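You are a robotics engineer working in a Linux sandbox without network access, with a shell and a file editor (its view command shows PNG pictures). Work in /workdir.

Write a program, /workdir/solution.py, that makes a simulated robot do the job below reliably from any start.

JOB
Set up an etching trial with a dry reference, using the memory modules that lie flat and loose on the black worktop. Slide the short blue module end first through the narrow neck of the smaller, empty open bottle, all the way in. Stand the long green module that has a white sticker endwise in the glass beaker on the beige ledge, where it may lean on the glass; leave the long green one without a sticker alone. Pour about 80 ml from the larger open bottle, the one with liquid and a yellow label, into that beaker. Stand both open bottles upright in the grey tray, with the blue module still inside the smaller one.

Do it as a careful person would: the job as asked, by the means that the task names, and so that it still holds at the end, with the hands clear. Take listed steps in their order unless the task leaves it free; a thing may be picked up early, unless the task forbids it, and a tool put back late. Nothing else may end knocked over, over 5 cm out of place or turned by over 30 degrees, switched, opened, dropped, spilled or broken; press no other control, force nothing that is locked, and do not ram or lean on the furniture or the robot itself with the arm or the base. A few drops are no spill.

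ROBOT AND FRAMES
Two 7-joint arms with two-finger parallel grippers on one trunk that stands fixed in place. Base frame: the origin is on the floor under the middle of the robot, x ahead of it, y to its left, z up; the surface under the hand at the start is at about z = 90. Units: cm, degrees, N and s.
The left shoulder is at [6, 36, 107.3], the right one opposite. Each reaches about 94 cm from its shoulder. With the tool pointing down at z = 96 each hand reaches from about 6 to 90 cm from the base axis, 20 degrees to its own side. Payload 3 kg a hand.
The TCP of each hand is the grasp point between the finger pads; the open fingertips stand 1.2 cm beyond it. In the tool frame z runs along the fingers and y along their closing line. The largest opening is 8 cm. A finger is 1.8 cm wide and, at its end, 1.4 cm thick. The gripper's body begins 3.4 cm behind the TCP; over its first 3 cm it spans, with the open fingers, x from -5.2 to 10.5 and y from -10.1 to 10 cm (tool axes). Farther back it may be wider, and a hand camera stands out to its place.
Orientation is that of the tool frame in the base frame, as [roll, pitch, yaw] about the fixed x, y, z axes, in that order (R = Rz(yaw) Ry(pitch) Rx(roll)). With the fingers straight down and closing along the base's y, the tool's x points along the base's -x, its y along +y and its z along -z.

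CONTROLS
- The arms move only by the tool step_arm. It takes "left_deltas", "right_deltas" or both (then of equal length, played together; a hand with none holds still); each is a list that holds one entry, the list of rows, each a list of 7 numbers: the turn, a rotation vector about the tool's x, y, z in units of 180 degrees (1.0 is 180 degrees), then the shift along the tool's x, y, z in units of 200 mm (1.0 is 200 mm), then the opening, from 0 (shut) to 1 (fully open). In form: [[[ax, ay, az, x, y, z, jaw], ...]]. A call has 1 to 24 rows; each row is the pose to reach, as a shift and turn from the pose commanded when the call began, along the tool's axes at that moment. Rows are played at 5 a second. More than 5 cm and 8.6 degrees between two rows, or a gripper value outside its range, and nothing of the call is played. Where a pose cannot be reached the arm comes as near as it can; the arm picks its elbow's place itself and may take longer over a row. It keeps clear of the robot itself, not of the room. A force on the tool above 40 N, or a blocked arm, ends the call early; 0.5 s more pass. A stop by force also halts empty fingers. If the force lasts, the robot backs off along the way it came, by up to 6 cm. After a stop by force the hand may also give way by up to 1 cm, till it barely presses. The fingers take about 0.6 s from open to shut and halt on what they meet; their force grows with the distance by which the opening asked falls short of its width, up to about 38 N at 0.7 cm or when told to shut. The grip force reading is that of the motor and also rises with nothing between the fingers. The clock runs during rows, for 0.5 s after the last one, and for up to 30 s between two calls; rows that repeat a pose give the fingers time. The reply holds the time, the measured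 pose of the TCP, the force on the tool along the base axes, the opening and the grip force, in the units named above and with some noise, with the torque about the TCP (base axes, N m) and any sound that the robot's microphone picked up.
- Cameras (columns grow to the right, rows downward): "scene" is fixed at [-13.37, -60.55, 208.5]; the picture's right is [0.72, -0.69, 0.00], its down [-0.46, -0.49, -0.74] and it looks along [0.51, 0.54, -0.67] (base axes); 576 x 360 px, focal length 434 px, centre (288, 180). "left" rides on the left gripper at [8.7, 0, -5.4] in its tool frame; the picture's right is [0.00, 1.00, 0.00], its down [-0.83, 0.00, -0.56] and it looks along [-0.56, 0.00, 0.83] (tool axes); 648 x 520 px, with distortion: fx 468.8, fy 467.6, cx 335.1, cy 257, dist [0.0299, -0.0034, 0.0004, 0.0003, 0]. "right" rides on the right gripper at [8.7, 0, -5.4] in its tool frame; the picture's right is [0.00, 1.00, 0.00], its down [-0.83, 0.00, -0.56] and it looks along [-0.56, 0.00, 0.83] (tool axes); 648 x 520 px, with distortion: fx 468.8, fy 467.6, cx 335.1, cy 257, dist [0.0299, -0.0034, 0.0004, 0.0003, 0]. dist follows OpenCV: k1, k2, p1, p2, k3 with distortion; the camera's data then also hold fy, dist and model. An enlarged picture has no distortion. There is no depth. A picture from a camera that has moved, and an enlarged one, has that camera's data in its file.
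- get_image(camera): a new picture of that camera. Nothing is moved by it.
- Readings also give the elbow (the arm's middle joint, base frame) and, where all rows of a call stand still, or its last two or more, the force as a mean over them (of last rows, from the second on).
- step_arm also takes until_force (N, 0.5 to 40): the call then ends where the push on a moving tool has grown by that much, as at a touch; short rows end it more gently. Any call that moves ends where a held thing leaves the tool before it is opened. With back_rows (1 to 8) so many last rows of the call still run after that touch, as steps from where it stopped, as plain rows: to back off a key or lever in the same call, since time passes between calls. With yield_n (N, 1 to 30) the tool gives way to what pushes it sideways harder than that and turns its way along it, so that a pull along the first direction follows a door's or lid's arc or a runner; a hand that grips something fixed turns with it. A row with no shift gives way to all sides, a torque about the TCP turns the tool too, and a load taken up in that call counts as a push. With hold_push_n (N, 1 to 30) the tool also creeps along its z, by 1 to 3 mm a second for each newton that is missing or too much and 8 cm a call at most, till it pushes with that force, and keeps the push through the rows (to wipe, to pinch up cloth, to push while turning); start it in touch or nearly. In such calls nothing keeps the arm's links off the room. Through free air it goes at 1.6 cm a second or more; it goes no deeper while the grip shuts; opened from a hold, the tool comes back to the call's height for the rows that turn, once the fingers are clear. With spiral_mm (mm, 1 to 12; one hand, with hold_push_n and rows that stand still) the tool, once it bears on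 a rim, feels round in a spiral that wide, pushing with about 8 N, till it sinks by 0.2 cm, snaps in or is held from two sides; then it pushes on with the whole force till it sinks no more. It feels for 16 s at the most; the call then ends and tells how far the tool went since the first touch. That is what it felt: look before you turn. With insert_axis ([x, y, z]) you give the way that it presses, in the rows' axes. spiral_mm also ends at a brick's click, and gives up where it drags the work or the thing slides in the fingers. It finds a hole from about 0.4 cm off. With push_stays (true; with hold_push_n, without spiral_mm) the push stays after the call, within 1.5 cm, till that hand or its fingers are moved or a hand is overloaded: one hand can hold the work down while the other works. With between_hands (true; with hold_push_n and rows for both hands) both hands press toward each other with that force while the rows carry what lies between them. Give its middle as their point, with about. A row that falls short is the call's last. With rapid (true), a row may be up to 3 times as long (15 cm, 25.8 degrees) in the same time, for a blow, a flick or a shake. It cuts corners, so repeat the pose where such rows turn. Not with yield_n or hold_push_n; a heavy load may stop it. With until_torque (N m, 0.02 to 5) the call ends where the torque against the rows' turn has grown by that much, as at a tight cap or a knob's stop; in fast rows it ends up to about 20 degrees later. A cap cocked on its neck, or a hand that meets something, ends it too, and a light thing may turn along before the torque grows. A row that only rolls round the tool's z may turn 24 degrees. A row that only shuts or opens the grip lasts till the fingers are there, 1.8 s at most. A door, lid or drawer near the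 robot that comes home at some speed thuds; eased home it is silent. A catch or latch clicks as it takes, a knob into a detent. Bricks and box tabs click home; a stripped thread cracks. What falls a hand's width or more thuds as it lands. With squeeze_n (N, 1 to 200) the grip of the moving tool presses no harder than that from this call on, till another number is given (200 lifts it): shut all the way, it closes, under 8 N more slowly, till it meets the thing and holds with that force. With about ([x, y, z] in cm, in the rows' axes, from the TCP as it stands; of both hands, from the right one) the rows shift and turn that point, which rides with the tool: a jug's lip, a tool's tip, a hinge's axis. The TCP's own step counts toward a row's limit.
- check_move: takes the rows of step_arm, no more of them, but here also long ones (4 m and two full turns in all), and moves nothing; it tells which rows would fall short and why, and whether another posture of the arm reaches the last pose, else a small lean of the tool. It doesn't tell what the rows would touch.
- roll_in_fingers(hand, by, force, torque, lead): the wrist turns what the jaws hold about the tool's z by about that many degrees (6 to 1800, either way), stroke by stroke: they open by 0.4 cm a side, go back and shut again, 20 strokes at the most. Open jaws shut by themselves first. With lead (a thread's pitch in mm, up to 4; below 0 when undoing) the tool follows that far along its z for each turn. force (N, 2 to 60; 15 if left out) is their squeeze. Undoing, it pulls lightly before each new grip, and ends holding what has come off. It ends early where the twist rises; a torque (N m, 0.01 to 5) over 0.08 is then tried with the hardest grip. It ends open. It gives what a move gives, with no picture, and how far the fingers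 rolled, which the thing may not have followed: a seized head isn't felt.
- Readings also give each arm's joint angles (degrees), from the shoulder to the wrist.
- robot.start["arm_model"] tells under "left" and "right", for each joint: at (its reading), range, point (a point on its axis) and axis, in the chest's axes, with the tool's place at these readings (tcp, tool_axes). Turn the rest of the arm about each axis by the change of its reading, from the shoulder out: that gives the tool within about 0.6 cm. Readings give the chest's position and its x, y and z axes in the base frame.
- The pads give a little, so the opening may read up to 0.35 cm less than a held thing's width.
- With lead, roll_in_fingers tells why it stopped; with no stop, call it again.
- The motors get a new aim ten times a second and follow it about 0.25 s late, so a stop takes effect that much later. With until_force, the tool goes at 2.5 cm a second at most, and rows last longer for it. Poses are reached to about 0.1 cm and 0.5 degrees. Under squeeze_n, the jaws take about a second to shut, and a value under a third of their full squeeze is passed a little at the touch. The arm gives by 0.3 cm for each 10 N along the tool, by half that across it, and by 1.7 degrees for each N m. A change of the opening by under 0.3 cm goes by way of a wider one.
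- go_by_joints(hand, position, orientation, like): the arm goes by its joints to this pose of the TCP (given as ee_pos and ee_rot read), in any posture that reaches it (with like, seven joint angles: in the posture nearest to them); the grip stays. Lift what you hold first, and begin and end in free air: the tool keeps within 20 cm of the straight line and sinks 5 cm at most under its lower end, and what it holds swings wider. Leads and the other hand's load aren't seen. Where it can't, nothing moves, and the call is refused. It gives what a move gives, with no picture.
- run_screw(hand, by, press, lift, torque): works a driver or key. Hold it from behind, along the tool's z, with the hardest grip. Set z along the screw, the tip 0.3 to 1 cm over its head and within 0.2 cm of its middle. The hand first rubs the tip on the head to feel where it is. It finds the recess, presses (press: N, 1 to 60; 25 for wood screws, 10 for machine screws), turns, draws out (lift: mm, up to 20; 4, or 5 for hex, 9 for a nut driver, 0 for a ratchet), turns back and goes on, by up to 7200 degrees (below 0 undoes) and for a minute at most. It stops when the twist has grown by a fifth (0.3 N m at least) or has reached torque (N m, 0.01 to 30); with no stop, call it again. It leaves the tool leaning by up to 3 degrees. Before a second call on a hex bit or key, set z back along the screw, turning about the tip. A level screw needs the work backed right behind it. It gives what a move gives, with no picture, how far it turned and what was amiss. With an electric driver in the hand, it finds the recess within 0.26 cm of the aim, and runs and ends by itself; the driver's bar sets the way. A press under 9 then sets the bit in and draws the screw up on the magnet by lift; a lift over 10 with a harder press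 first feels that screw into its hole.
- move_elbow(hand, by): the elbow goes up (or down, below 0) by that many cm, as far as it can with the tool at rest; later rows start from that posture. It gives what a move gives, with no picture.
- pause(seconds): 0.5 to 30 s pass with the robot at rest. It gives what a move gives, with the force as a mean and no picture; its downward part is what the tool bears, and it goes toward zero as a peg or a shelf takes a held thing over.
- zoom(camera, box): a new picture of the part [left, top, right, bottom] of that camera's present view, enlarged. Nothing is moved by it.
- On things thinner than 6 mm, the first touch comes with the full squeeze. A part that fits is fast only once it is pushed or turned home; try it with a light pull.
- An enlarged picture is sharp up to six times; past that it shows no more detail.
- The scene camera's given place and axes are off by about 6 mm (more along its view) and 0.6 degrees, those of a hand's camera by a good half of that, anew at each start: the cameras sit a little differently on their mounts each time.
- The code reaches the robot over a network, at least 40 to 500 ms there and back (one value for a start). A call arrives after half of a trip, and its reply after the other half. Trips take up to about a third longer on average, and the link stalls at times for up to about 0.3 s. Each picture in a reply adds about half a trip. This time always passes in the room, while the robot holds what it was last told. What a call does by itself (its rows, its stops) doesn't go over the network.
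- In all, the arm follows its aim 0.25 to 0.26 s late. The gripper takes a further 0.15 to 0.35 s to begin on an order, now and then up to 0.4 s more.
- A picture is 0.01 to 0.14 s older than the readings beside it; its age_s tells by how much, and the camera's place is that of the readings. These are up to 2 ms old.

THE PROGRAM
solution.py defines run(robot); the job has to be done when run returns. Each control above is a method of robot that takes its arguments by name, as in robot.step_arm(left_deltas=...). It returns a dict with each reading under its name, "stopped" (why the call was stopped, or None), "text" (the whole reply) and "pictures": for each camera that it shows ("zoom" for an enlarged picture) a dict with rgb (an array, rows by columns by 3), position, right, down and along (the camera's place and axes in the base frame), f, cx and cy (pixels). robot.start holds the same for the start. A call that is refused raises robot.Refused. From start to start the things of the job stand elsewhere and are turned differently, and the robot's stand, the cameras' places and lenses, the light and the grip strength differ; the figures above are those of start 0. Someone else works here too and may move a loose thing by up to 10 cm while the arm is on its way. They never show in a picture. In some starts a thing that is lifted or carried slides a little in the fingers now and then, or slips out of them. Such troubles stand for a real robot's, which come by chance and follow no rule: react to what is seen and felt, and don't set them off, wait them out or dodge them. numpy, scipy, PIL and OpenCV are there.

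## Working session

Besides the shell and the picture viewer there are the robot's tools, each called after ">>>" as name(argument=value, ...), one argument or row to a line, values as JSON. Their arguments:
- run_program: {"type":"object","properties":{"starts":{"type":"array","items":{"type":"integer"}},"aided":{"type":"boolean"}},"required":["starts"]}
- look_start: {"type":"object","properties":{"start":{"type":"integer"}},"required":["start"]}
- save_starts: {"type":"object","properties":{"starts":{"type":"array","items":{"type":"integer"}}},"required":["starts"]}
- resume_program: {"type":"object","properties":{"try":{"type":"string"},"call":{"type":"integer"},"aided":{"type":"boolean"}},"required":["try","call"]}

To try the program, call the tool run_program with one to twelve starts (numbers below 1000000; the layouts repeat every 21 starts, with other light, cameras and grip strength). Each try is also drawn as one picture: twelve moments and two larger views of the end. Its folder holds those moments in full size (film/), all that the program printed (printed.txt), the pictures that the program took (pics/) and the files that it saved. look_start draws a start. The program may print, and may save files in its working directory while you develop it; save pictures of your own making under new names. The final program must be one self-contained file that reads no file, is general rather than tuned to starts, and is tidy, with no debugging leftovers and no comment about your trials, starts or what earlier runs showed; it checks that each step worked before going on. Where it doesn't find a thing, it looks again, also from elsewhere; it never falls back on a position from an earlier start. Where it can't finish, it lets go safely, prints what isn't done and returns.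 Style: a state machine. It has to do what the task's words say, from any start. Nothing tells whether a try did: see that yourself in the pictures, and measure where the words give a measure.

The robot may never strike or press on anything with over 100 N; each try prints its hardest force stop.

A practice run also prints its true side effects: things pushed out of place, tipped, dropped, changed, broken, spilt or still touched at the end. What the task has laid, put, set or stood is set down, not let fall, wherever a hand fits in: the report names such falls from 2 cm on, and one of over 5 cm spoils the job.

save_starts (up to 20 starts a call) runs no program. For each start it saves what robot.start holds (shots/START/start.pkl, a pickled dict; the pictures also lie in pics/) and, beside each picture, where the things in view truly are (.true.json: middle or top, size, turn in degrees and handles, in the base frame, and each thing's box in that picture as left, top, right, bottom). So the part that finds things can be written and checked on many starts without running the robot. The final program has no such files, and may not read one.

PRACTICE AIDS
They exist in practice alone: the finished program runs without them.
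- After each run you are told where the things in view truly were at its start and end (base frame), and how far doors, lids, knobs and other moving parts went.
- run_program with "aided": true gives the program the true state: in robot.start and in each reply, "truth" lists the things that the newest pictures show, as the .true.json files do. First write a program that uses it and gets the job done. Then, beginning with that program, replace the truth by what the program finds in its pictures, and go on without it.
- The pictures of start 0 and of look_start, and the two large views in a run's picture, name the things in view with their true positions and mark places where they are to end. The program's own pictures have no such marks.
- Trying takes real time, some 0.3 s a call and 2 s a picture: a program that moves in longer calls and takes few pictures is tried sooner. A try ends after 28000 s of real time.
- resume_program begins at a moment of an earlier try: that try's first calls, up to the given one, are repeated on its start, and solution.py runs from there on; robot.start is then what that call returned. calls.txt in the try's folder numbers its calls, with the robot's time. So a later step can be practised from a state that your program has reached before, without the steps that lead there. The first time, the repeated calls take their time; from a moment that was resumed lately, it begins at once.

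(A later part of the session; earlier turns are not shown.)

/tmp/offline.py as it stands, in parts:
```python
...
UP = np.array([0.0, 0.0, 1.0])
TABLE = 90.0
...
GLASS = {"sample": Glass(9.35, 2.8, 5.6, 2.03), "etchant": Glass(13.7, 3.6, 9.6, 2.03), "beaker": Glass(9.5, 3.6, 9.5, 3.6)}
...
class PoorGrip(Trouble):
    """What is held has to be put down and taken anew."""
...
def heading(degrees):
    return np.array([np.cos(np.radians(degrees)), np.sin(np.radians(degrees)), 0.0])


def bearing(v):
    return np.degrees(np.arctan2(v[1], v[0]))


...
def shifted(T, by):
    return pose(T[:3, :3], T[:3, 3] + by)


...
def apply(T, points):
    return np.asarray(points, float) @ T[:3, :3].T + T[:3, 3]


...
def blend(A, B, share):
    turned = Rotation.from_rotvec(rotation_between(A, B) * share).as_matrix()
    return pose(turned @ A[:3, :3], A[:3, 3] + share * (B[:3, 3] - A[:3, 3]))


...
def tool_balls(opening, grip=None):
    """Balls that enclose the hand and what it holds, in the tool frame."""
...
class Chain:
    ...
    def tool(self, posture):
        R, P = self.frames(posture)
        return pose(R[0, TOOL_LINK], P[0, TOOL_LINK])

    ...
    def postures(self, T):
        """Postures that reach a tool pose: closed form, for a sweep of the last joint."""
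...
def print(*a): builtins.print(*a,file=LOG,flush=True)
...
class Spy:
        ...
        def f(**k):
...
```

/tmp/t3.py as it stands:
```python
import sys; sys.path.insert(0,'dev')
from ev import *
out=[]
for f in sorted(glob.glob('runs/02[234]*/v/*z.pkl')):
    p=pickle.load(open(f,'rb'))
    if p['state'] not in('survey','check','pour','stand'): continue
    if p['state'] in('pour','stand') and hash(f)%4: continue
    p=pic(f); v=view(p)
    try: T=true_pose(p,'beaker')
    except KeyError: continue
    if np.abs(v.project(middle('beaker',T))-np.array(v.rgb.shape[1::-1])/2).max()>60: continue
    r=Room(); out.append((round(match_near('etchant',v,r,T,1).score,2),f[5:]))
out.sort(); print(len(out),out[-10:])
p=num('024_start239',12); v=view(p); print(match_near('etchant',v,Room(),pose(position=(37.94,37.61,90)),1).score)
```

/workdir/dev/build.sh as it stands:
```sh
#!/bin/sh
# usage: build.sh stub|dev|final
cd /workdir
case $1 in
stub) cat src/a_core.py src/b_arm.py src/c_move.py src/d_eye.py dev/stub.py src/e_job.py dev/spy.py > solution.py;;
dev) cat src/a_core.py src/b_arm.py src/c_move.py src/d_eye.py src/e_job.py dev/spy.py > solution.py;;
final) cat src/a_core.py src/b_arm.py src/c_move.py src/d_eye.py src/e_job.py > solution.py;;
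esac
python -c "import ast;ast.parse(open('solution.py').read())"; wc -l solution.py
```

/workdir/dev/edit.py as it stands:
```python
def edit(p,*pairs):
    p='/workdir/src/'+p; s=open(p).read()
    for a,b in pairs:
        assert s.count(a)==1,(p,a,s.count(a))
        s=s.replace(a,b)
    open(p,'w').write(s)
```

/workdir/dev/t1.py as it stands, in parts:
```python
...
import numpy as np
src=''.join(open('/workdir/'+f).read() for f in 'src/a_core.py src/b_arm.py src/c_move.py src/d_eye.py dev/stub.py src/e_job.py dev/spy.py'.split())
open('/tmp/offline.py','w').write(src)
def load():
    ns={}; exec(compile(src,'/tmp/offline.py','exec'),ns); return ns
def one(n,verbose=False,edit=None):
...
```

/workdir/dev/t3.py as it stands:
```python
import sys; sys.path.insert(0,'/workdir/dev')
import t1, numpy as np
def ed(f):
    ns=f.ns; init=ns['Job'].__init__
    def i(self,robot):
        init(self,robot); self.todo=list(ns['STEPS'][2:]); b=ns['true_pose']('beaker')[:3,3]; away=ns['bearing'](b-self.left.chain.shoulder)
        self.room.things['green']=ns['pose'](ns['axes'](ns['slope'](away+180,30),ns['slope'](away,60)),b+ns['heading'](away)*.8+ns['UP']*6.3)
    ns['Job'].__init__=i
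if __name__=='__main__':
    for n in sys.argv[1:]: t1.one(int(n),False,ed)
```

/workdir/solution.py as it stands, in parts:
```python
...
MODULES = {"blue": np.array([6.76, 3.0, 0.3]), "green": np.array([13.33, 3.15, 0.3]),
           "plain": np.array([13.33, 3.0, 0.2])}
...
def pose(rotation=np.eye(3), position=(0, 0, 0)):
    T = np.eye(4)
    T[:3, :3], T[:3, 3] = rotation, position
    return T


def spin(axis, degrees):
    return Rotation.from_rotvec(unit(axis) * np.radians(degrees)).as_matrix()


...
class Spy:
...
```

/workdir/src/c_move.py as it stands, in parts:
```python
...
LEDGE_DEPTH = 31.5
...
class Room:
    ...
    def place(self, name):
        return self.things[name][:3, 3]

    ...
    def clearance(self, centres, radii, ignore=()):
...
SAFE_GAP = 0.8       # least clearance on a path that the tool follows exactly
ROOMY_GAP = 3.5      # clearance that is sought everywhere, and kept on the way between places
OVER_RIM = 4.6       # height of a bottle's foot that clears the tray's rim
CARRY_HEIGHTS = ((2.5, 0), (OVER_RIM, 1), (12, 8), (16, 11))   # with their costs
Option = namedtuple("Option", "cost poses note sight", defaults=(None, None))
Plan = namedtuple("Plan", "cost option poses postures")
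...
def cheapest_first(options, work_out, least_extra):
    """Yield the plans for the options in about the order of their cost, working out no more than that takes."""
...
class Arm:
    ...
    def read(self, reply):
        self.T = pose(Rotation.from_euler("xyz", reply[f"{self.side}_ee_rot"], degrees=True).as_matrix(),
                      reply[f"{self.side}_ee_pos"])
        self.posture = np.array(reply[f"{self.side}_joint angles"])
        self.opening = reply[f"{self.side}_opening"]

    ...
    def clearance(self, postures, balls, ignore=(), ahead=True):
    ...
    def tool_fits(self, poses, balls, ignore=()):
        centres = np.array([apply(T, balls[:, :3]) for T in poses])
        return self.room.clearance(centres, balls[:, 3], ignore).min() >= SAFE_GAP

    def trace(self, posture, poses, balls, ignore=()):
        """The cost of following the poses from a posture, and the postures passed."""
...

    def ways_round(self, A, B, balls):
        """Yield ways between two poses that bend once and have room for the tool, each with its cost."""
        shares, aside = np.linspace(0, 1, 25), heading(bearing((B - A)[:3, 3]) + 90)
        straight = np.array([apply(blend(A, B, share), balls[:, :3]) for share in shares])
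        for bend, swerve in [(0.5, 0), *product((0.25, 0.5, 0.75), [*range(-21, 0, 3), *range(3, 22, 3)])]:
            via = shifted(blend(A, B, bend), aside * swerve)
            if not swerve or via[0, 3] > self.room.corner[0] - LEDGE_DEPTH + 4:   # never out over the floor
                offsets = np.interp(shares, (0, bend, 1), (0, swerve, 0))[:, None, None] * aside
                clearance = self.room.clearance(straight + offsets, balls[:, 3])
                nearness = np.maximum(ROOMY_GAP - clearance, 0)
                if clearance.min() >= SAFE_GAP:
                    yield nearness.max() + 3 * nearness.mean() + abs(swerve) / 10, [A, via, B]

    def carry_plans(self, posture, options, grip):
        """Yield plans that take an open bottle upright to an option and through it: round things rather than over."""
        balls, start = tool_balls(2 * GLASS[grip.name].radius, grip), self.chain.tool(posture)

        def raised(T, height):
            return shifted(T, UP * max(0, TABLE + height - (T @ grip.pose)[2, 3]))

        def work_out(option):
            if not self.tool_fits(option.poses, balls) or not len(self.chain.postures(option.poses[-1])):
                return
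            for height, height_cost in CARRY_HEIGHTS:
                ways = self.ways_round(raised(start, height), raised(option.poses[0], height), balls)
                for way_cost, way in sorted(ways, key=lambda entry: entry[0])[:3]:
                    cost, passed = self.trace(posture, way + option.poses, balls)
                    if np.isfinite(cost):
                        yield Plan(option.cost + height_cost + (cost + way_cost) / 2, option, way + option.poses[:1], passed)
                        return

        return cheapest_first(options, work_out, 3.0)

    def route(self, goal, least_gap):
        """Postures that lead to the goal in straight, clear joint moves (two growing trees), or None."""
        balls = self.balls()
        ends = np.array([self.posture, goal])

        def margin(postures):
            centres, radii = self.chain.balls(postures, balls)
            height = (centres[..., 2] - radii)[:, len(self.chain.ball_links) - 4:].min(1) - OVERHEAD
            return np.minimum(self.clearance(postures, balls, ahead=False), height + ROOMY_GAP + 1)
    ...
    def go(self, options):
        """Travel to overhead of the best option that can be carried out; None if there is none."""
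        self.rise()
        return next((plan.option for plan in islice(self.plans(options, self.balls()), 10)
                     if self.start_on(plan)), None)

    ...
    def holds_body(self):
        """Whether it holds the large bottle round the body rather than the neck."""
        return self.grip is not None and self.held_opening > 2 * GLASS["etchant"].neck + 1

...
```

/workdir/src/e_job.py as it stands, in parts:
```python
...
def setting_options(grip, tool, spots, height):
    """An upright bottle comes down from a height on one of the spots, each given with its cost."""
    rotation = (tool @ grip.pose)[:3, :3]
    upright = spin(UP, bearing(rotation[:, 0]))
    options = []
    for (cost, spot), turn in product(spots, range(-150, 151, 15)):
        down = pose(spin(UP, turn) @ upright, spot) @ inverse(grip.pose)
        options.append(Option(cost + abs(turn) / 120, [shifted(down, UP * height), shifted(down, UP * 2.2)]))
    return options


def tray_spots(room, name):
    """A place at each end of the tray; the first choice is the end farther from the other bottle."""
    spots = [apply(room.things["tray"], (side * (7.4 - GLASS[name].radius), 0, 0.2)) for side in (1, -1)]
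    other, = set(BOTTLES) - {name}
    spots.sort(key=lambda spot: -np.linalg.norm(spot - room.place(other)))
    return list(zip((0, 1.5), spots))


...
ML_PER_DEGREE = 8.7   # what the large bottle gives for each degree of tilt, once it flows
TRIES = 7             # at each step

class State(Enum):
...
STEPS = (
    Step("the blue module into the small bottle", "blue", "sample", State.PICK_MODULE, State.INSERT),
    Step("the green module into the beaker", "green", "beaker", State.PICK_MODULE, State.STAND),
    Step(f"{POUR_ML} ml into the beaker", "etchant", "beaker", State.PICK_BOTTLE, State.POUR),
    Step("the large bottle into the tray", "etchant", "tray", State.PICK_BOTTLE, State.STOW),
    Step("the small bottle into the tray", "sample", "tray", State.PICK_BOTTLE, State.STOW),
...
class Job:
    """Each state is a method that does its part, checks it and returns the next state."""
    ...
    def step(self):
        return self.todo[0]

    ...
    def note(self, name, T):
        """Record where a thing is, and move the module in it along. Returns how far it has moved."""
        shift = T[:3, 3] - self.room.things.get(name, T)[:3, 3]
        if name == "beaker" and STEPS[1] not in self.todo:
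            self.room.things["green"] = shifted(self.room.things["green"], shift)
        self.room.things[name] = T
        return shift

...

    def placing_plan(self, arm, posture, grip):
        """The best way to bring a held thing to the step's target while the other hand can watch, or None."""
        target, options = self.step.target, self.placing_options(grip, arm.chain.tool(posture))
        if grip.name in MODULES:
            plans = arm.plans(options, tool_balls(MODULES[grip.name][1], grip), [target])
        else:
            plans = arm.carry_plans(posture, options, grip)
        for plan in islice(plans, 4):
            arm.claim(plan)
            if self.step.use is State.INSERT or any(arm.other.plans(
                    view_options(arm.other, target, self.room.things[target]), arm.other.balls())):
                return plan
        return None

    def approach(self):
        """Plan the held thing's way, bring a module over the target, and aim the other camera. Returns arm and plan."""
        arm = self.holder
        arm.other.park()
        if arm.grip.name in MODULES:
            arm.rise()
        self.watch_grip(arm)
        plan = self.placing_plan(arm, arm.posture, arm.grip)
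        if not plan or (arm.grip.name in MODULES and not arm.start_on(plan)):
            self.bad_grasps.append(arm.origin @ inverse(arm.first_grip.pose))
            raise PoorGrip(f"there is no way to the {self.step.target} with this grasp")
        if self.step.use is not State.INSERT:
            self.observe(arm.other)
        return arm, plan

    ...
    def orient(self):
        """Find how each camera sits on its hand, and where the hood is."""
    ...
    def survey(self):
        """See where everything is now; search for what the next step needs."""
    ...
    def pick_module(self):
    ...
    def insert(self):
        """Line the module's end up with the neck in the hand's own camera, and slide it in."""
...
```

View /workdir/viz/a.png

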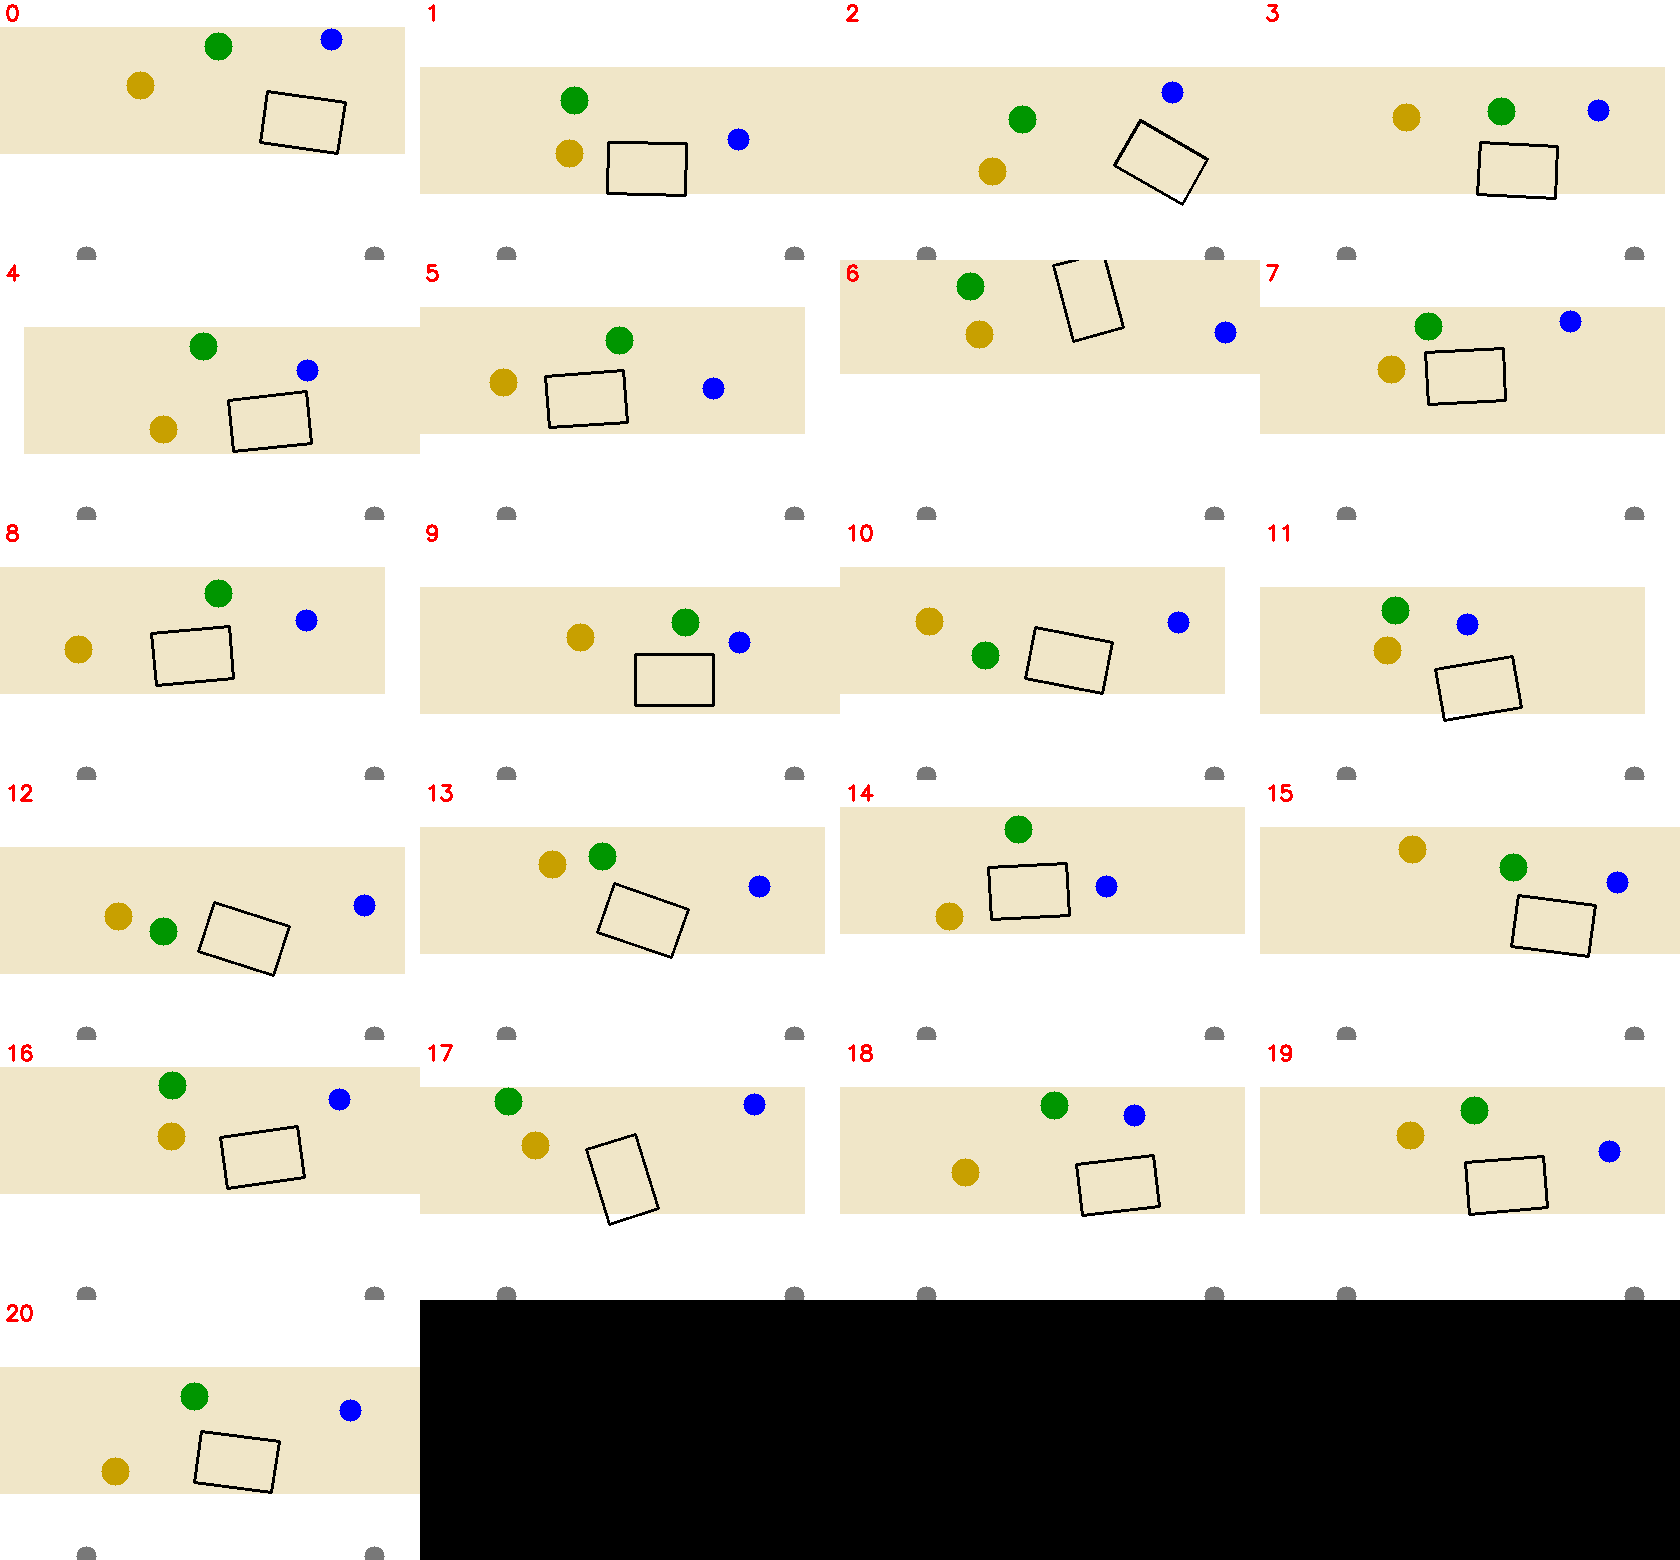

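```bash
cd /workdir; pkill -f t1.py; cat > /tmp/ed.py <<'EOF'
import sys; sys.path.insert(0,'dev')
from edit import edit
s=open('src/c_move.py').read()
a=s.index('    def ways_round('); b=s.index('    def route(')
s=s[:a]+'''    def ways_round(self, A, B, balls):
        """The three best ways between two poses that bend at most once, with their costs."""
        shares, aside = np.linspace(0, 1, 17), heading(bearing((B - A)[:3, 3]) + 90)
        bends = [(0.5, 0), *product((0.25, 0.5, 0.75), (-18, -13, -9, -6, -3, 3, 6, 9, 13, 18))]
        offsets = np.array([np.outer(np.interp(shares, (0, at, 1), (0, swerve, 0)), aside) for at, swerve in bends])
        straight = np.array([apply(blend(A, B, share), balls[:, :3]) for share in shares])
        nearness = np.maximum(ROOMY_GAP - self.room.clearance(straight + offsets[:, :, None], balls[:, 3]), 0)
        ways = []
        for (at, swerve), near in zip(bends, nearness):
            via = shifted(blend(A, B, at), aside * swerve)
            over_floor = swerve and via[0, 3] < self.room.corner[0] - LEDGE_DEPTH + 4
            if near.max() <= ROOMY_GAP - SAFE_GAP and not over_floor:
                ways.append((near.max() + 3 * near.mean() + abs(swerve) / 10, [A, via, B]))
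        return sorted(ways, key=lambda way: way[0])[:3]

    def carry_plans(self, posture, options, grip, heights=LOW_CARRIES):
        """Yield plans that take an open bottle upright to an option and through it, as low as it can go."""
        balls, start = tool_balls(2 * GLASS[grip.name].radius, grip), self.chain.tool(posture)

        def raised(T, height):
            return shifted(T, UP * max(0, TABLE + height - (T @ grip.pose)[2, 3]))

        def work_out(option):
            if not self.tool_fits(option.poses, balls) or not len(self.chain.postures(option.poses[-1])):
                return
            for height in heights:
                for way_cost, way in self.ways_round(raised(start, height), raised(option.poses[0], height), balls):
                    cost, passed = self.trace(posture, way + option.poses, balls)
                    if np.isfinite(cost):
                        yield Plan(option.cost + height / 4 + (cost + way_cost) / 2, option, way + option.poses[:1], passed)
                        return

        return cheapest_first(options, work_out, 3.5)

'''+s[b:]
open('src/c_move.py','w').write(s)
edit('c_move.py',
('''CARRY_HEIGHTS = ((2.5, 0), (OVER_RIM, 1), (12, 8), (16, 11))   # with their costs
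''','''LOW_CARRIES, HIGH_CARRIES = (2.5, OVER_RIM), (12, 16)
'''))
edit('e_job.py',
('''range(-150, 151, 15)):
        down''','''range(-150, 151, 30)):
        down'''),
('''            plans = arm.carry_plans(posture, options, grip)
''','''            plans = arm.carry_plans(posture, options, grip, LOW_CARRIES + HIGH_CARRIES * self.may_lift_high())
'''),
('''    def placing_plan(self, arm, posture, grip):''','''    def may_lift_high(self):
        """An open bottle is lifted over other things only when going round them has failed."""
        return self.troubles[len(self.todo)] >= 2

    def placing_plan(self, arm, posture, grip):'''))
EOF
python /tmp/ed.py; export OMP_NUM_THREADS=1; (for n in 3 12 1 9 15 5; do timeout 200 python -u dev/t3.py $n; done > /tmp/o1.txt 2>&1 &) ; (for n in 7 13 10 6 11 17; do timeout 200 python -u dev/t3.py $n; done > /tmp/o2.txt 2>&1 &) ; sleep 560; cat /tmp/o1.txt /tmp/o2.txt
```

```text
12 |pi l c0.7 y-149 p20 s41 |po l c2.7 y-150 p20 tw-30 h2 s23 |st <STOW: there is no way to the tray with this grasp> |re |pi r c1.4 y29 p90 s52 |st r c5.3 y30 p90 h2 s34 |pi r c2.8 y-120 p70 s17 |st r c4.8 y-150 p70 h2 s19 <The job is done.> <END real 118> go 65
1 |pi r c3.1 y45 p20 s22 |po r c2.8 y15 p20 tw0 h2 s24 |st r c6.0 y15 p20 h3 s19 r c6.2 y-14 p20 h3 s30 |pi l c1.3 y90 p90 s49 |st l c4.3 y89 p90 h2 s29 <The job is done.> <END real 70> go 39
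7 |pi l c1.0 y-120 p20 s39 |po l c3.0 y-120 p20 tw-30 h2 s16 |st l c6.7 y120 p20 h2 s43 |pi l c1.2 y59 p90 s25 |st l c4.3 y60 p90 h2 s37 <The job is done.> <END real 84> go 35
13 |pi l c1.9 y-135 p30 s56 |po l c3.3 y-135 p30 tw-30 h2 s14 |st l c5.2 y-134 p30 h2 s26 |pi r c1.2 y119 p90 s19 |st r c4.3 y120 p90 h2 s21 <The job is done.> <END real 86> go 41
10 |pi l c1.4 y-120 p20 s49 |po l c2.9 y-120 p20 tw0 h2 s15 |st l c8.4 y-179 p20 h5 s38 |pi r c1.4 y-120 p70 s30 |st r c4.3 y-120 p70 h2 s32 <The job is done.> <END real 48> go 34
6 |pi l c1.5 y45 p20 s27 |po l c2.4 y44 p20 tw0 h2 s28 |st l c5.3 y44 p20 h3 s40 |pi r c0.6 y-90 p90 s32 |st r c4.5 y-120 p90 h2 s31 <The job is done.> <END real 21> go 26
11 |pi r c2.8 y45 p20 s22 |po r c3.3 y15 p20 tw0 h2 s23 |st r c5.9 y-14 p20 h5 s25 <STOW: there is no view of the tray> |re |st r c5.4 y-14 p20 h5 s25 |pi r c1.0 y-120 p90 s52 |st r c4.4 y-120 p90 h2 s37 <The job is done.> <END real 116> go 48
17 |pi l c0.9 y105 p20 s46 |po l c2.9 y90 p20 tw0 h2 s40 |st l c5.1 y89 p20 h2 s21 |pi r c2.1 y-120 p50 s60 |st r c4.2 y-120 p50 h2 s47 <The job is done.> <END real 49> go 39
```

```bash
cd /workdir; cat /tmp/o1.txt | tail -n +3; pkill -f t3.py; sleep 1; pkill -f t3.py; cat > /tmp/p.py <<'EOF'
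import sys,time; sys.path.insert(0,'/workdir/dev')
import t1,t3,numpy as np,builtins
def ed(f):
    t3.ed(f); ns=f.ns; pp=ns['Job'].placing_plan
    def g(self,arm,posture,grip):
        t=time.time(); r=pp(self,arm,posture,grip); T=arm.chain.tool(posture)
        builtins.print(ns['STATE'][0],grip.name,arm.side,'yaw %d pitch %d'%(ns['bearing'](T[:3,2] if T[2,2]>-.99 else T[:3,0]),np.degrees(np.arcsin(-T[2,2].clip(-1,1)))),r and ('%.1f'%r.cost,r.poses[-1][:3,3].round(1)),'%.1fs'%(time.time()-t),flush=True); return r
    ns['Job'].placing_plan=g
t1.one(int(sys.argv[1]),False,ed)
EOF
export OMP_NUM_THREADS=1; (timeout 200 python -u /tmp/p.py 9 > /tmp/o2.txt 2>&1 &); timeout 200 python -u /tmp/p.py 3 > /tmp/o1.txt 2>&1;  head -60 /tmp/o1.txt; echo; head -40 /tmp/o2.txt
```

```text
pick_bottle etchant left yaw -120 pitch 19 None 8.9s
pick_bottle etchant left yaw -105 pitch 20 None 10.1s
pick_bottle etchant left yaw -120 pitch 19 ('5.4', array([51.8,  0.3, 99.5])) 10.2s
pick_bottle etchant left yaw 120 pitch 20 None 3.9s
pick_bottle etchant left yaw -120 pitch 20 ('2.8', array([45.1,  7.1, 99.5])) 4.2s
pick_bottle etchant right yaw 30 pitch 19 ('4.1', array([41.5,  7.3, 99.5])) 3.5s
pick_bottle etchant right yaw 30 pitch 19 ('4.7', array([41.5,  7.3, 99.5])) 2.3s
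pick_bottle etchant right yaw 120 pitch 29 None 3.3s
pick_bottle etchant right yaw 134 pitch 30 None 4.8s
pick_bottle etchant right yaw 29 pitch 29 ('4.3', array([44.1,  7.1, 99.5])) 2.7s
pour etchant left yaw -119 pitch 19 ('2.8', array([45.1,  7.1, 99.5])) 3.2s
stow etchant left yaw -134 pitch 19 ('8.7', array([ 27.4, -10. , 101.6])) 3.4s
pick_bottle sample left yaw 29 pitch 89 None 0.6s
pick_bottle sample left yaw 59 pitch 89 None 0.6s
pick_bottle sample left yaw 0 pitch 89 None 0.7s
pick_bottle sample left yaw 90 pitch 89 None 0.6s
pick_bottle sample left yaw 150 pitch 89 None 1.0s
pick_bottle sample left yaw 119 pitch 90 None 0.6s
pick_bottle sample left yaw 180 pitch 89 None 0.9s
pick_bottle sample left yaw 29 pitch 90 None 0.6s
pick_bottle sample left yaw 59 pitch 90 None 0.6s
pick_bottle sample left yaw 89 pitch 90 None 0.7s
pick_bottle sample left yaw 119 pitch 90 None 0.7s
pick_bottle sample left yaw 0 pitch 90 None 0.9s
pick_bottle sample left yaw 150 pitch 90 None 0.7s
pick_bottle sample left yaw -30 pitch 90 None 0.7s
pick_bottle sample left yaw -150 pitch 90 None 0.7s
pick_bottle sample left yaw 0 pitch 90 None 0.7s
pick_bottle sample left yaw 29 pitch 90 None 0.6s
pick_bottle sample left yaw 59 pitch 90 None 0.6s
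pick_bottle sample left yaw 90 pitch 89 None 0.6s
pick_bottle sample left yaw 119 pitch 90 None 0.6s
pick_bottle sample left yaw -30 pitch 90 None 0.7s
pick_bottle sample left yaw -29 pitch 90 None 0.9s
pick_bottle sample left yaw 179 pitch 90 None 0.9s
pick_bottle sample left yaw 149 pitch 89 None 0.6s
pick_bottle sample left yaw -59 pitch 89 None 0.8s
pick_bottle sample left yaw -180 pitch 90 None 1.0s
pick_bottle sample left yaw -150 pitch 90 None 0.7s
pick_bottle sample left yaw -59 pitch 90 None 0.6s
pick_bottle sample left yaw -149 pitch 90 None 0.5s
pick_bottle sample left yaw -59 pitch 90 None 0.6s
pick_bottle sample left yaw 0 pitch 70 None 0.6s
pick_bottle sample left yaw -30 pitch 69 None 0.5s
pick_bottle sample left yaw -150 pitch 70 None 0.5s
pick_bottle sample left yaw -30 pitch 69 None 0.5s
pick_bottle sample left yaw 0 pitch 69 None 0.5s
pick_bottle sample left yaw -150 pitch 70 None 0.5s
pick_bottle sample left yaw -60 pitch 70 None 0.5s
pick_bottle sample left yaw -60 pitch 70 None 0.4s
pick_bottle sample left yaw 29 pitch 70 None 0.4s
pick_bottle sample left yaw -59 pitch 70 None 0.5s
pick_bottle sample right yaw 90 pitch 90 None 0.7s
pick_bottle sample right yaw 119 pitch 89 None 0.6s
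pick_bottle sample right yaw 119 pitch 90 None 0.6s
pick_bottle sample right yaw 149 pitch 90 None 0.8s
pick_bottle sample right yaw 149 pitch 90 None 0.8s
pick_bottle sample right yaw 180 pitch 90 None 0.9s
pick_bottle sample right yaw 180 pitch 90 None 0.8s
pick_bottle sample right yaw -179 pitch 69 None 0.6s

pick_bottle etchant left yaw 59 pitch 20 ('4.9', array([41.2,  0.8, 99.5])) 1.0s
pick_bottle etchant left yaw -120 pitch 20 None 6.0s
pick_bottle etchant left yaw -119 pitch 19 None 5.6s
pick_bottle etchant left yaw 75 pitch 20 ('5.6', array([41.2,  0.8, 99.5])) 1.5s
pick_bottle etchant left yaw 45 pitch 20 ('4.7', array([41.2,  0.8, 99.5])) 1.2s
pick_bottle etchant left yaw 75 pitch 19 ('5.4', array([41.2,  0.8, 99.5])) 1.5s
pick_bottle etchant left yaw -135 pitch 20 None 6.4s
pick_bottle etchant right yaw 29 pitch 20 ('4.1', array([41.4,  1.1, 99.5])) 1.5s
pick_bottle etchant right yaw 15 pitch 19 ('4.0', array([41.4,  1.1, 99.5])) 1.5s
pick_bottle etchant right yaw 30 pitch 19 ('4.8', array([41.4,  1.1, 99.5])) 1.6s
pick_bottle etchant right yaw 29 pitch 20 ('4.5', array([41.4,  1.1, 99.5])) 1.2s
pick_bottle etchant right yaw 134 pitch 30 None 2.5s
pick_bottle etchant right yaw 14 pitch 19 ('4.3', array([41.4,  1.1, 99.5])) 1.3s
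pour etchant right yaw 15 pitch 20 ('4.0', array([41.4,  1.1, 99.5])) 1.8s
stow etchant right yaw -44 pitch 19 ('7.6', array([ 29.5,  -9.3, 101.6])) 2.0s
pick_bottle sample left yaw 89 pitch 90 None 0.8s
pick_bottle sample left yaw 89 pitch 90 None 0.9s
pick_bottle sample left yaw 29 pitch 90 None 0.8s
pick_bottle sample left yaw 29 pitch 90 None 0.8s
pick_bottle sample left yaw 0 pitch 90 None 0.9s
pick_bottle sample left yaw 90 pitch 90 None 0.9s
pick_bottle sample left yaw 180 pitch 89 None 1.0s
pick_bottle sample left yaw 0 pitch 90 None 0.9s
pick_bottle sample left yaw -149 pitch 89 None 0.8s
pick_bottle sample left yaw 29 pitch 90 None 0.8s
pick_bottle sample left yaw 0 pitch 89 None 0.9s
pick_bottle sample left yaw 0 pitch 70 None 0.5s
pick_bottle sample left yaw 179 pitch 89 None 1.0s
pick_bottle sample left yaw 0 pitch 70 None 0.5s
pick_bottle sample left yaw 119 pitch 90 None 0.8s
pick_bottle sample left yaw 59 pitch 70 None 0.4s
pick_bottle sample left yaw -149 pitch 90 None 1.1s
pick_bottle sample left yaw -59 pitch 90 None 0.9s
pick_bottle sample left yaw 179 pitch 90 None 0.9s
pick_bottle sample left yaw -90 pitch 90 None 1.1s
pick_bottle sample left yaw -59 pitch 90 None 1.0s
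pick_bottle sample left yaw -150 pitch 70 None 0.6s
pick_bottle sample left yaw 119 pitch 90 None 0.9s
pick_bottle sample left yaw 59 pitch 70 None 0.4s
pick_bottle sample left yaw -60 pitch 90 None 0.9s
```

```bash
cd /workdir; cat > /tmp/ed.py <<'EOF'
import sys; sys.path.insert(0,'dev')
from edit import edit
edit('c_move.py',
('''LOW_CARRIES, HIGH_CARRIES = (2.5, OVER_RIM), (12, 16)
''',''),
(''', grip, heights=LOW_CARRIES):''',''', grip):'''),
('''for height in heights:''','''for height in (2.5, OVER_RIM, 12, 16):'''),
('''                        yield Plan(option.cost + height / 4 + (cost + way_cost) / 2, option, way + option.poses[:1], passed)
''','''                        cost = option.cost + (height / 4) ** 2 + (cost + way_cost) / 2
                        yield Plan(cost, option, way + option.poses[:1], passed)
'''))
edit('e_job.py',
(''', grip, LOW_CARRIES + HIGH_CARRIES * self.may_lift_high())''',''', grip)'''),
('''    def may_lift_high(self):
        """An open bottle is lifted over other things only when going round them has failed."""
        return self.troubles[len(self.todo)] >= 2

''',''),
('''    """A place at each end of the tray; the first choice is the end farther from the other bottle."""
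''','''    """A place at each end of the tray, with its cost: the end nearer to the other bottle is better left free."""
'''),
('''    spots.sort(key=lambda spot: -np.linalg.norm(spot - room.place(other)))
    return list(zip((0, 1.5), spots))
''','''    distances = np.linalg.norm(spots - room.place(other), axis=1)
    return list(zip(distances.max() - distances, spots))
'''),
('''        if not plan or (arm.grip.name''','''        if self.step.use is State.STOW and arm.holds_body() and (not plan or plan.cost > AWKWARD):
            raise PoorGrip("the large bottle is better carried to the tray by its neck")
        if not plan or (arm.grip.name'''),
('''TRIES = 7 ''','''AWKWARD = 9.5         # a plan that costs more lifts a bottle high or blocks the other's way
TRIES = 7 '''))
EOF
python /tmp/ed.py; export OMP_NUM_THREADS=1; (for n in 3 12 1 9 15 5 0 2 4 8 14; do timeout 300 python -u dev/t3.py $n; done > /tmp/o1.txt 2>&1 &) ; (for n in 9 7 13 10 11 16 18 19 20 6; do timeout 300 python -u dev/t3.py $n; done > /tmp/o2.txt 2>&1 &) ; sleep 575; cat /tmp/o1.txt /tmp/o2.txt
```

```text
3 |pi l c1.5 y-120 p20 s34 |po l c2.6 y-134 p20 tw-30 h2 s18 |st l c13.2 y-104 p20 h5 s12 <STOW: the large bottle is better carried to the tray by its neck> |re |pi l c0.8 y59 p90 s39 |st l c5.1 y59 p90 h2 s15 |pi l c1.4 y119 p90 s26 |st l c4.7 y119 p90 h2 s43 <The job is done.> <END real 214> go 52
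12 |pi l c0.8 y-135 p20 s35 |po l c3.1 y-135 p20 tw0 h2 s12 |st l c11.1 y-164 p20 h12 s40 <STOW: the large bottle is better carried to the tray by its neck> |re |pi r c1.4 y-90 p90 s45 |st r c4.7 y-89 p90 h2 s34 |pi r c2.8 y-120 p70 s17 |st r c4.6 y-150 p70 h2 s19 <The job is done.> <END real 157> go 65
1 |pi r c3.1 y45 p20 s22 |po r c2.6 y15 p20 tw0 h2 s24 |st r c5.8 y15 p20 h3 s19 r c6.0 y-14 p20 h3 s30 |pi l c1.3 y90 p90 s49 |st l c4.1 y89 p90 h2 s29 <The job is done.> <END real 96> go 39
9 |pi r c1.8 y14 p20 s46 |po r c3.7 y-44 p20 tw30 h2 s18 |st r c10.0 y-45 p20 h12 s41 <STOW: the large bottle is better carried to the tray by its neck> |re |pi l c0.6 y90 p90 s31 |st l c5.3 y89 p90 h2 s10 |pi l c1.2 y90 p90 s50 |st l c5.2 y89 p90 h5 s45 <The job is done.> <END real 170> go 56
7 |pi l c1.0 y-120 p20 s39 |po l c2.8 y-120 p20 tw-30 h2 s16 |st l c6.5 y120 p20 h2 s43 |pi l c1.2 y59 p90 s25 |st l c4.1 y60 p90 h2 s37 <The job is done.> <END real 92> go 35
13 |pi r c2.6 y-14 p30 s51 |po r c2.7 y-29 p30 tw30 h2 s32 |st r c5.6 y-30 p30 h5 s47 |pi l c1.3 y29 p90 s33 |st l c4.1 y30 p90 h2 s35 <The job is done.> <END real 113> go 40
10 |pi l c1.3 y-135 p20 s53 |po l c3.0 y-135 p20 tw0 h2 s13 |st l c10.8 y-164 p20 h12 s50 <STOW: the large bottle is better carried to the tray by its neck> |re |pi l c0.7 y59 p90 s21 |st l c4.7 y59 p90 h2 s23 |pi r c1.4 y-120 p90 s20 |st r c4.1 y-119 p90 h2 s22 <The job is done.> <END real 130> go 46
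```

```bash
cd /workdir; sleep 560; tail -n +4 /tmp/o1.txt;  tail -n +5 /tmp/o2.txt; cat dev/flip.py
```

```text
9 |pi r c1.8 y14 p20 s46 |po r c3.7 y-44 p20 tw30 h2 s18 |st r c10.0 y-45 p20 h12 s41 <STOW: the large bottle is better carried to the tray by its neck> |re |pi l c0.6 y90 p90 s31 |st l c5.3 y89 p90 h2 s10 |pi l c1.2 y90 p90 s50 |st l c5.2 y89 p90 h5 s45 <The job is done.> <END real 217> go 56
15 |pi r c1.8 y-14 p20 s61 |po r c2.5 y-29 p20 tw0 h2 s36 |st r c6.5 y-59 p20 h5 s34 |pi l c1.9 y-59 p70 s27 |st l c5.2 y-59 p70 h2 s14 <The job is done.> <END real 99> go 31
5 |pi l c1.1 y-165 p20 s49 |po l c4.5 y-90 p20 tw30 h2 s19 |st l c4.8 y-119 p20 h2 s23 |pi l c1.2 y59 p90 s62 |st l c4.3 y59 p90 h2 s20 <The job is done.> <END real 171> go 36
0 |pi r c1.6 y29 p20 s33 |po r c2.7 y0 p20 tw0 h2 s35 |st r c5.8 y-29 p20 h2 s17 r c5.8 y-59 p20 h2 s35 |pi r c0.8 y-120 p90 s50 |st r c5.3 y-119 p90 h2 s16 <The job is done.> <END real 73> go 28
2 |pi l c2.4 y59 p20 s18 |po l c2.5 y60 p20 tw0 h2 s18 |st l c7.8 y-60 p20 h5 s11 |pi l c1.1 y29 p90 s32 |st l c4.2 y30 p90 h2 s39 <The job is done.> <END real 77> go 40
11 |pi r c2.8 y45 p20 s22 |po r c3.0 y15 p20 tw0 h2 s23 |st r c6.1 y-14 p20 h5 s25 <STOW: there is no view of the tray> |re |st r c5.2 y-14 p20 h5 s25 |pi r c1.0 y-120 p90 s52 |st r c4.2 y-120 p90 h2 s37 <The job is done.> <END real 149> go 48
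16 |pi r c1.4 y0 p20 s52 |po r c2.2 y0 p20 tw0 h2 s26 |st r c4.9 y0 p20 h3 s18 r c5.1 y-29 p20 h3 s33 |pi r c0.7 y-59 p90 s39 |st r c4.2 y-59 p90 h2 s27 <The job is done.> <END real 51> go 28
18 |pi l c0.9 y90 p20 s32 |po l c3.7 y60 p20 tw30 h2 s32 l c3.2 y30 p20 tw0 h2 s32 |st l c6.5 y119 p20 h5 s22 |pi l c1.0 y59 p90 s47 |st l c4.7 y59 p90 h2 s40 <The job is done.> <END real 126> go 37
19 |pi l c1.4 y-120 p20 s44 |po l c2.8 y-119 p20 tw-30 h2 s22 |st l c4.6 y-149 p20 h3 s28 |pi l c1.6 y-30 p90 s31 |st l c4.1 y-29 p90 h2 s22 <The job is done.> <END real 106> go 36

def flip(job):
    arm=job.holder; name=arm.grip.name; arm.rise(); other=arm.other
    o=arm.go([Option(0,[end_down(arm.grip,np.array([38.,0,112]),f)]) for f in (75,90,105,255,270,285)])
    arm.grip=find_module_in_hand(arm,take_view(arm)); arm.claimed=arm.claimed[:0]
    M=arm.T@arm.grip.pose; c=M[:3,3]
    spots=[np.r_[job.room.corner+(dx,dy),TABLE] for dx in ((-8,-16,-24) if name=='blue' else (-2,2,6)) for dy in range(20,50,4)]
    spots.sort(key=lambda s:-job.room.clearance((s+UP*5)[None,None],np.ones(1))[0]*0-min(np.linalg.norm(s[:2]-T[:2,3]) for T in job.room.things.values()))
    options=[Option(k/2+h/3+(30-abs(lean))/10,[end_down(arm.grip,spot+UP*h,f,lean)]) for k,spot in enumerate(spots[:4]) for h in (1,3,5) for f in range(0,360,30) for lean in (-30,-20,20,30)]
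    options=[o for o in options if (o.poses[0]@arm.grip.pose)[2,2]<-0.1]
    o=arm.go(options); arm.follow(o.poses); arm.release(8); arm.weigh(2); arm.rise()
    spot=job.room.place(name)*(1,1,0)+UP*TABLE
    job.room.things[name]=pose(position=spot)

def run(robot):
    global SPY,JOB
    SPY=Spy(robot); JOB=job=Job(SPY)
    try:
        job.orient()
        for k in range(2):
            job.survey(); job.pick_module(); flip(job); job.todo.pop(0)
        job.todo=list(STEPS); job.run()
    except Exception: print(traceback.format_exc())
```

```bash
cd /workdir; cat > /tmp/ed.py <<'EOF'
import sys; sys.path.insert(0,'dev')
from edit import edit
edit('e_job.py',('AWKWARD = 9.5  ','AWKWARD = 9.0  '))
EOF
python /tmp/ed.py; python - <<'EOF'
import json,re
pos={}
for n in range(21):
    for c in ('scene','left','right'):
        t=json.load(open(f'/workdir/shots/{n}/pics/000_{c}.true.json')); t=t['things'] if isinstance(t,dict) else t
        for x in t:
            if x['name']=='etchant bottle': pos[n]=x['centre'][:2]
flip=open('/workdir/dev/flip.py').read().split('def run')[0]
open('/workdir/dev/scen.py','w').write(flip+f'''
LAYOUTS={pos}
def displace(job,name,rng):
    T=job.room.things[name]
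    for _ in range(200):
        d=heading(rng.uniform(0,360))*rng.uniform(3,10); p=T[:3,3]+d; c=job.room.corner; r=8 if name=='tray' else 4
        ok=(-4<p[0]-c[0]<9) if name in MODULES else (r<c[0]-p[0]<31.5-r and p[1]>c[1]+12)
        if ok and (name in MODULES or job.room.clearance((p+UP*2)[None,None]+UP*4,np.array([r+1.]),[name,'green'] if name=='beaker' else [name])[0]>-3.5) and all(np.linalg.norm((p-S[:3,3])[:2])>r+5 for k,S in job.room.things.items() if k!=name and k in GLASS and name not in MODULES):
            job.note(name,pose(spin(UP,rng.uniform(-15,15)*(name not in GLASS))@T[:3,:3],p)); print('DISPLACED',name,d); return
def run(robot):
    global SPY,JOB
    SPY=Spy(robot); JOB=job=Job(SPY); e=np.array(SPY.truth['etchant bottle']['centre'][:2])
    layout=min(LAYOUTS,key=lambda n:np.linalg.norm(e-LAYOUTS[n])); print('LAYOUT',layout); rng=np.random.default_rng(layout); done=set()
    try:
        if layout in FLIP:
            job.orient()
            for k in range(2):
                job.survey(); job.pick_module(); flip(job); job.todo.pop(0)
            job.todo=list(STEPS)
        if layout in MOVED:
            def wrap_(meth,which):
                f=getattr(job,meth)
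                def g():
                    key=(len(job.todo),which)
                    if key not in done: done.add(key); displace(job,getattr(job.step,which),rng)
                    return f()
                setattr(job,meth,g)
            for m in ('pick_module','pick_bottle'): wrap_(m,'thing')
            for m in ('insert','stand','pour','stow'): wrap_(m,'target')
        job.run()
    except Exception: print(traceback.format_exc())
    print('END real %.0f'%(time.time()-SPY.t0))
FLIP=(0,8); MOVED=(1,5,14,18)
''')
EOF
dev/build.sh dev; cat dev/scen.py >> solution.py; python -c "import ast;ast.parse(open('solution.py').read())"; for l in 3 9 10 12 11 0 8 1 5 14 18; do echo -n "$((336+l)) "; done
```

```text
1896 solution.py
339 345 346 348 347 336 344 337 341 350 354 
```

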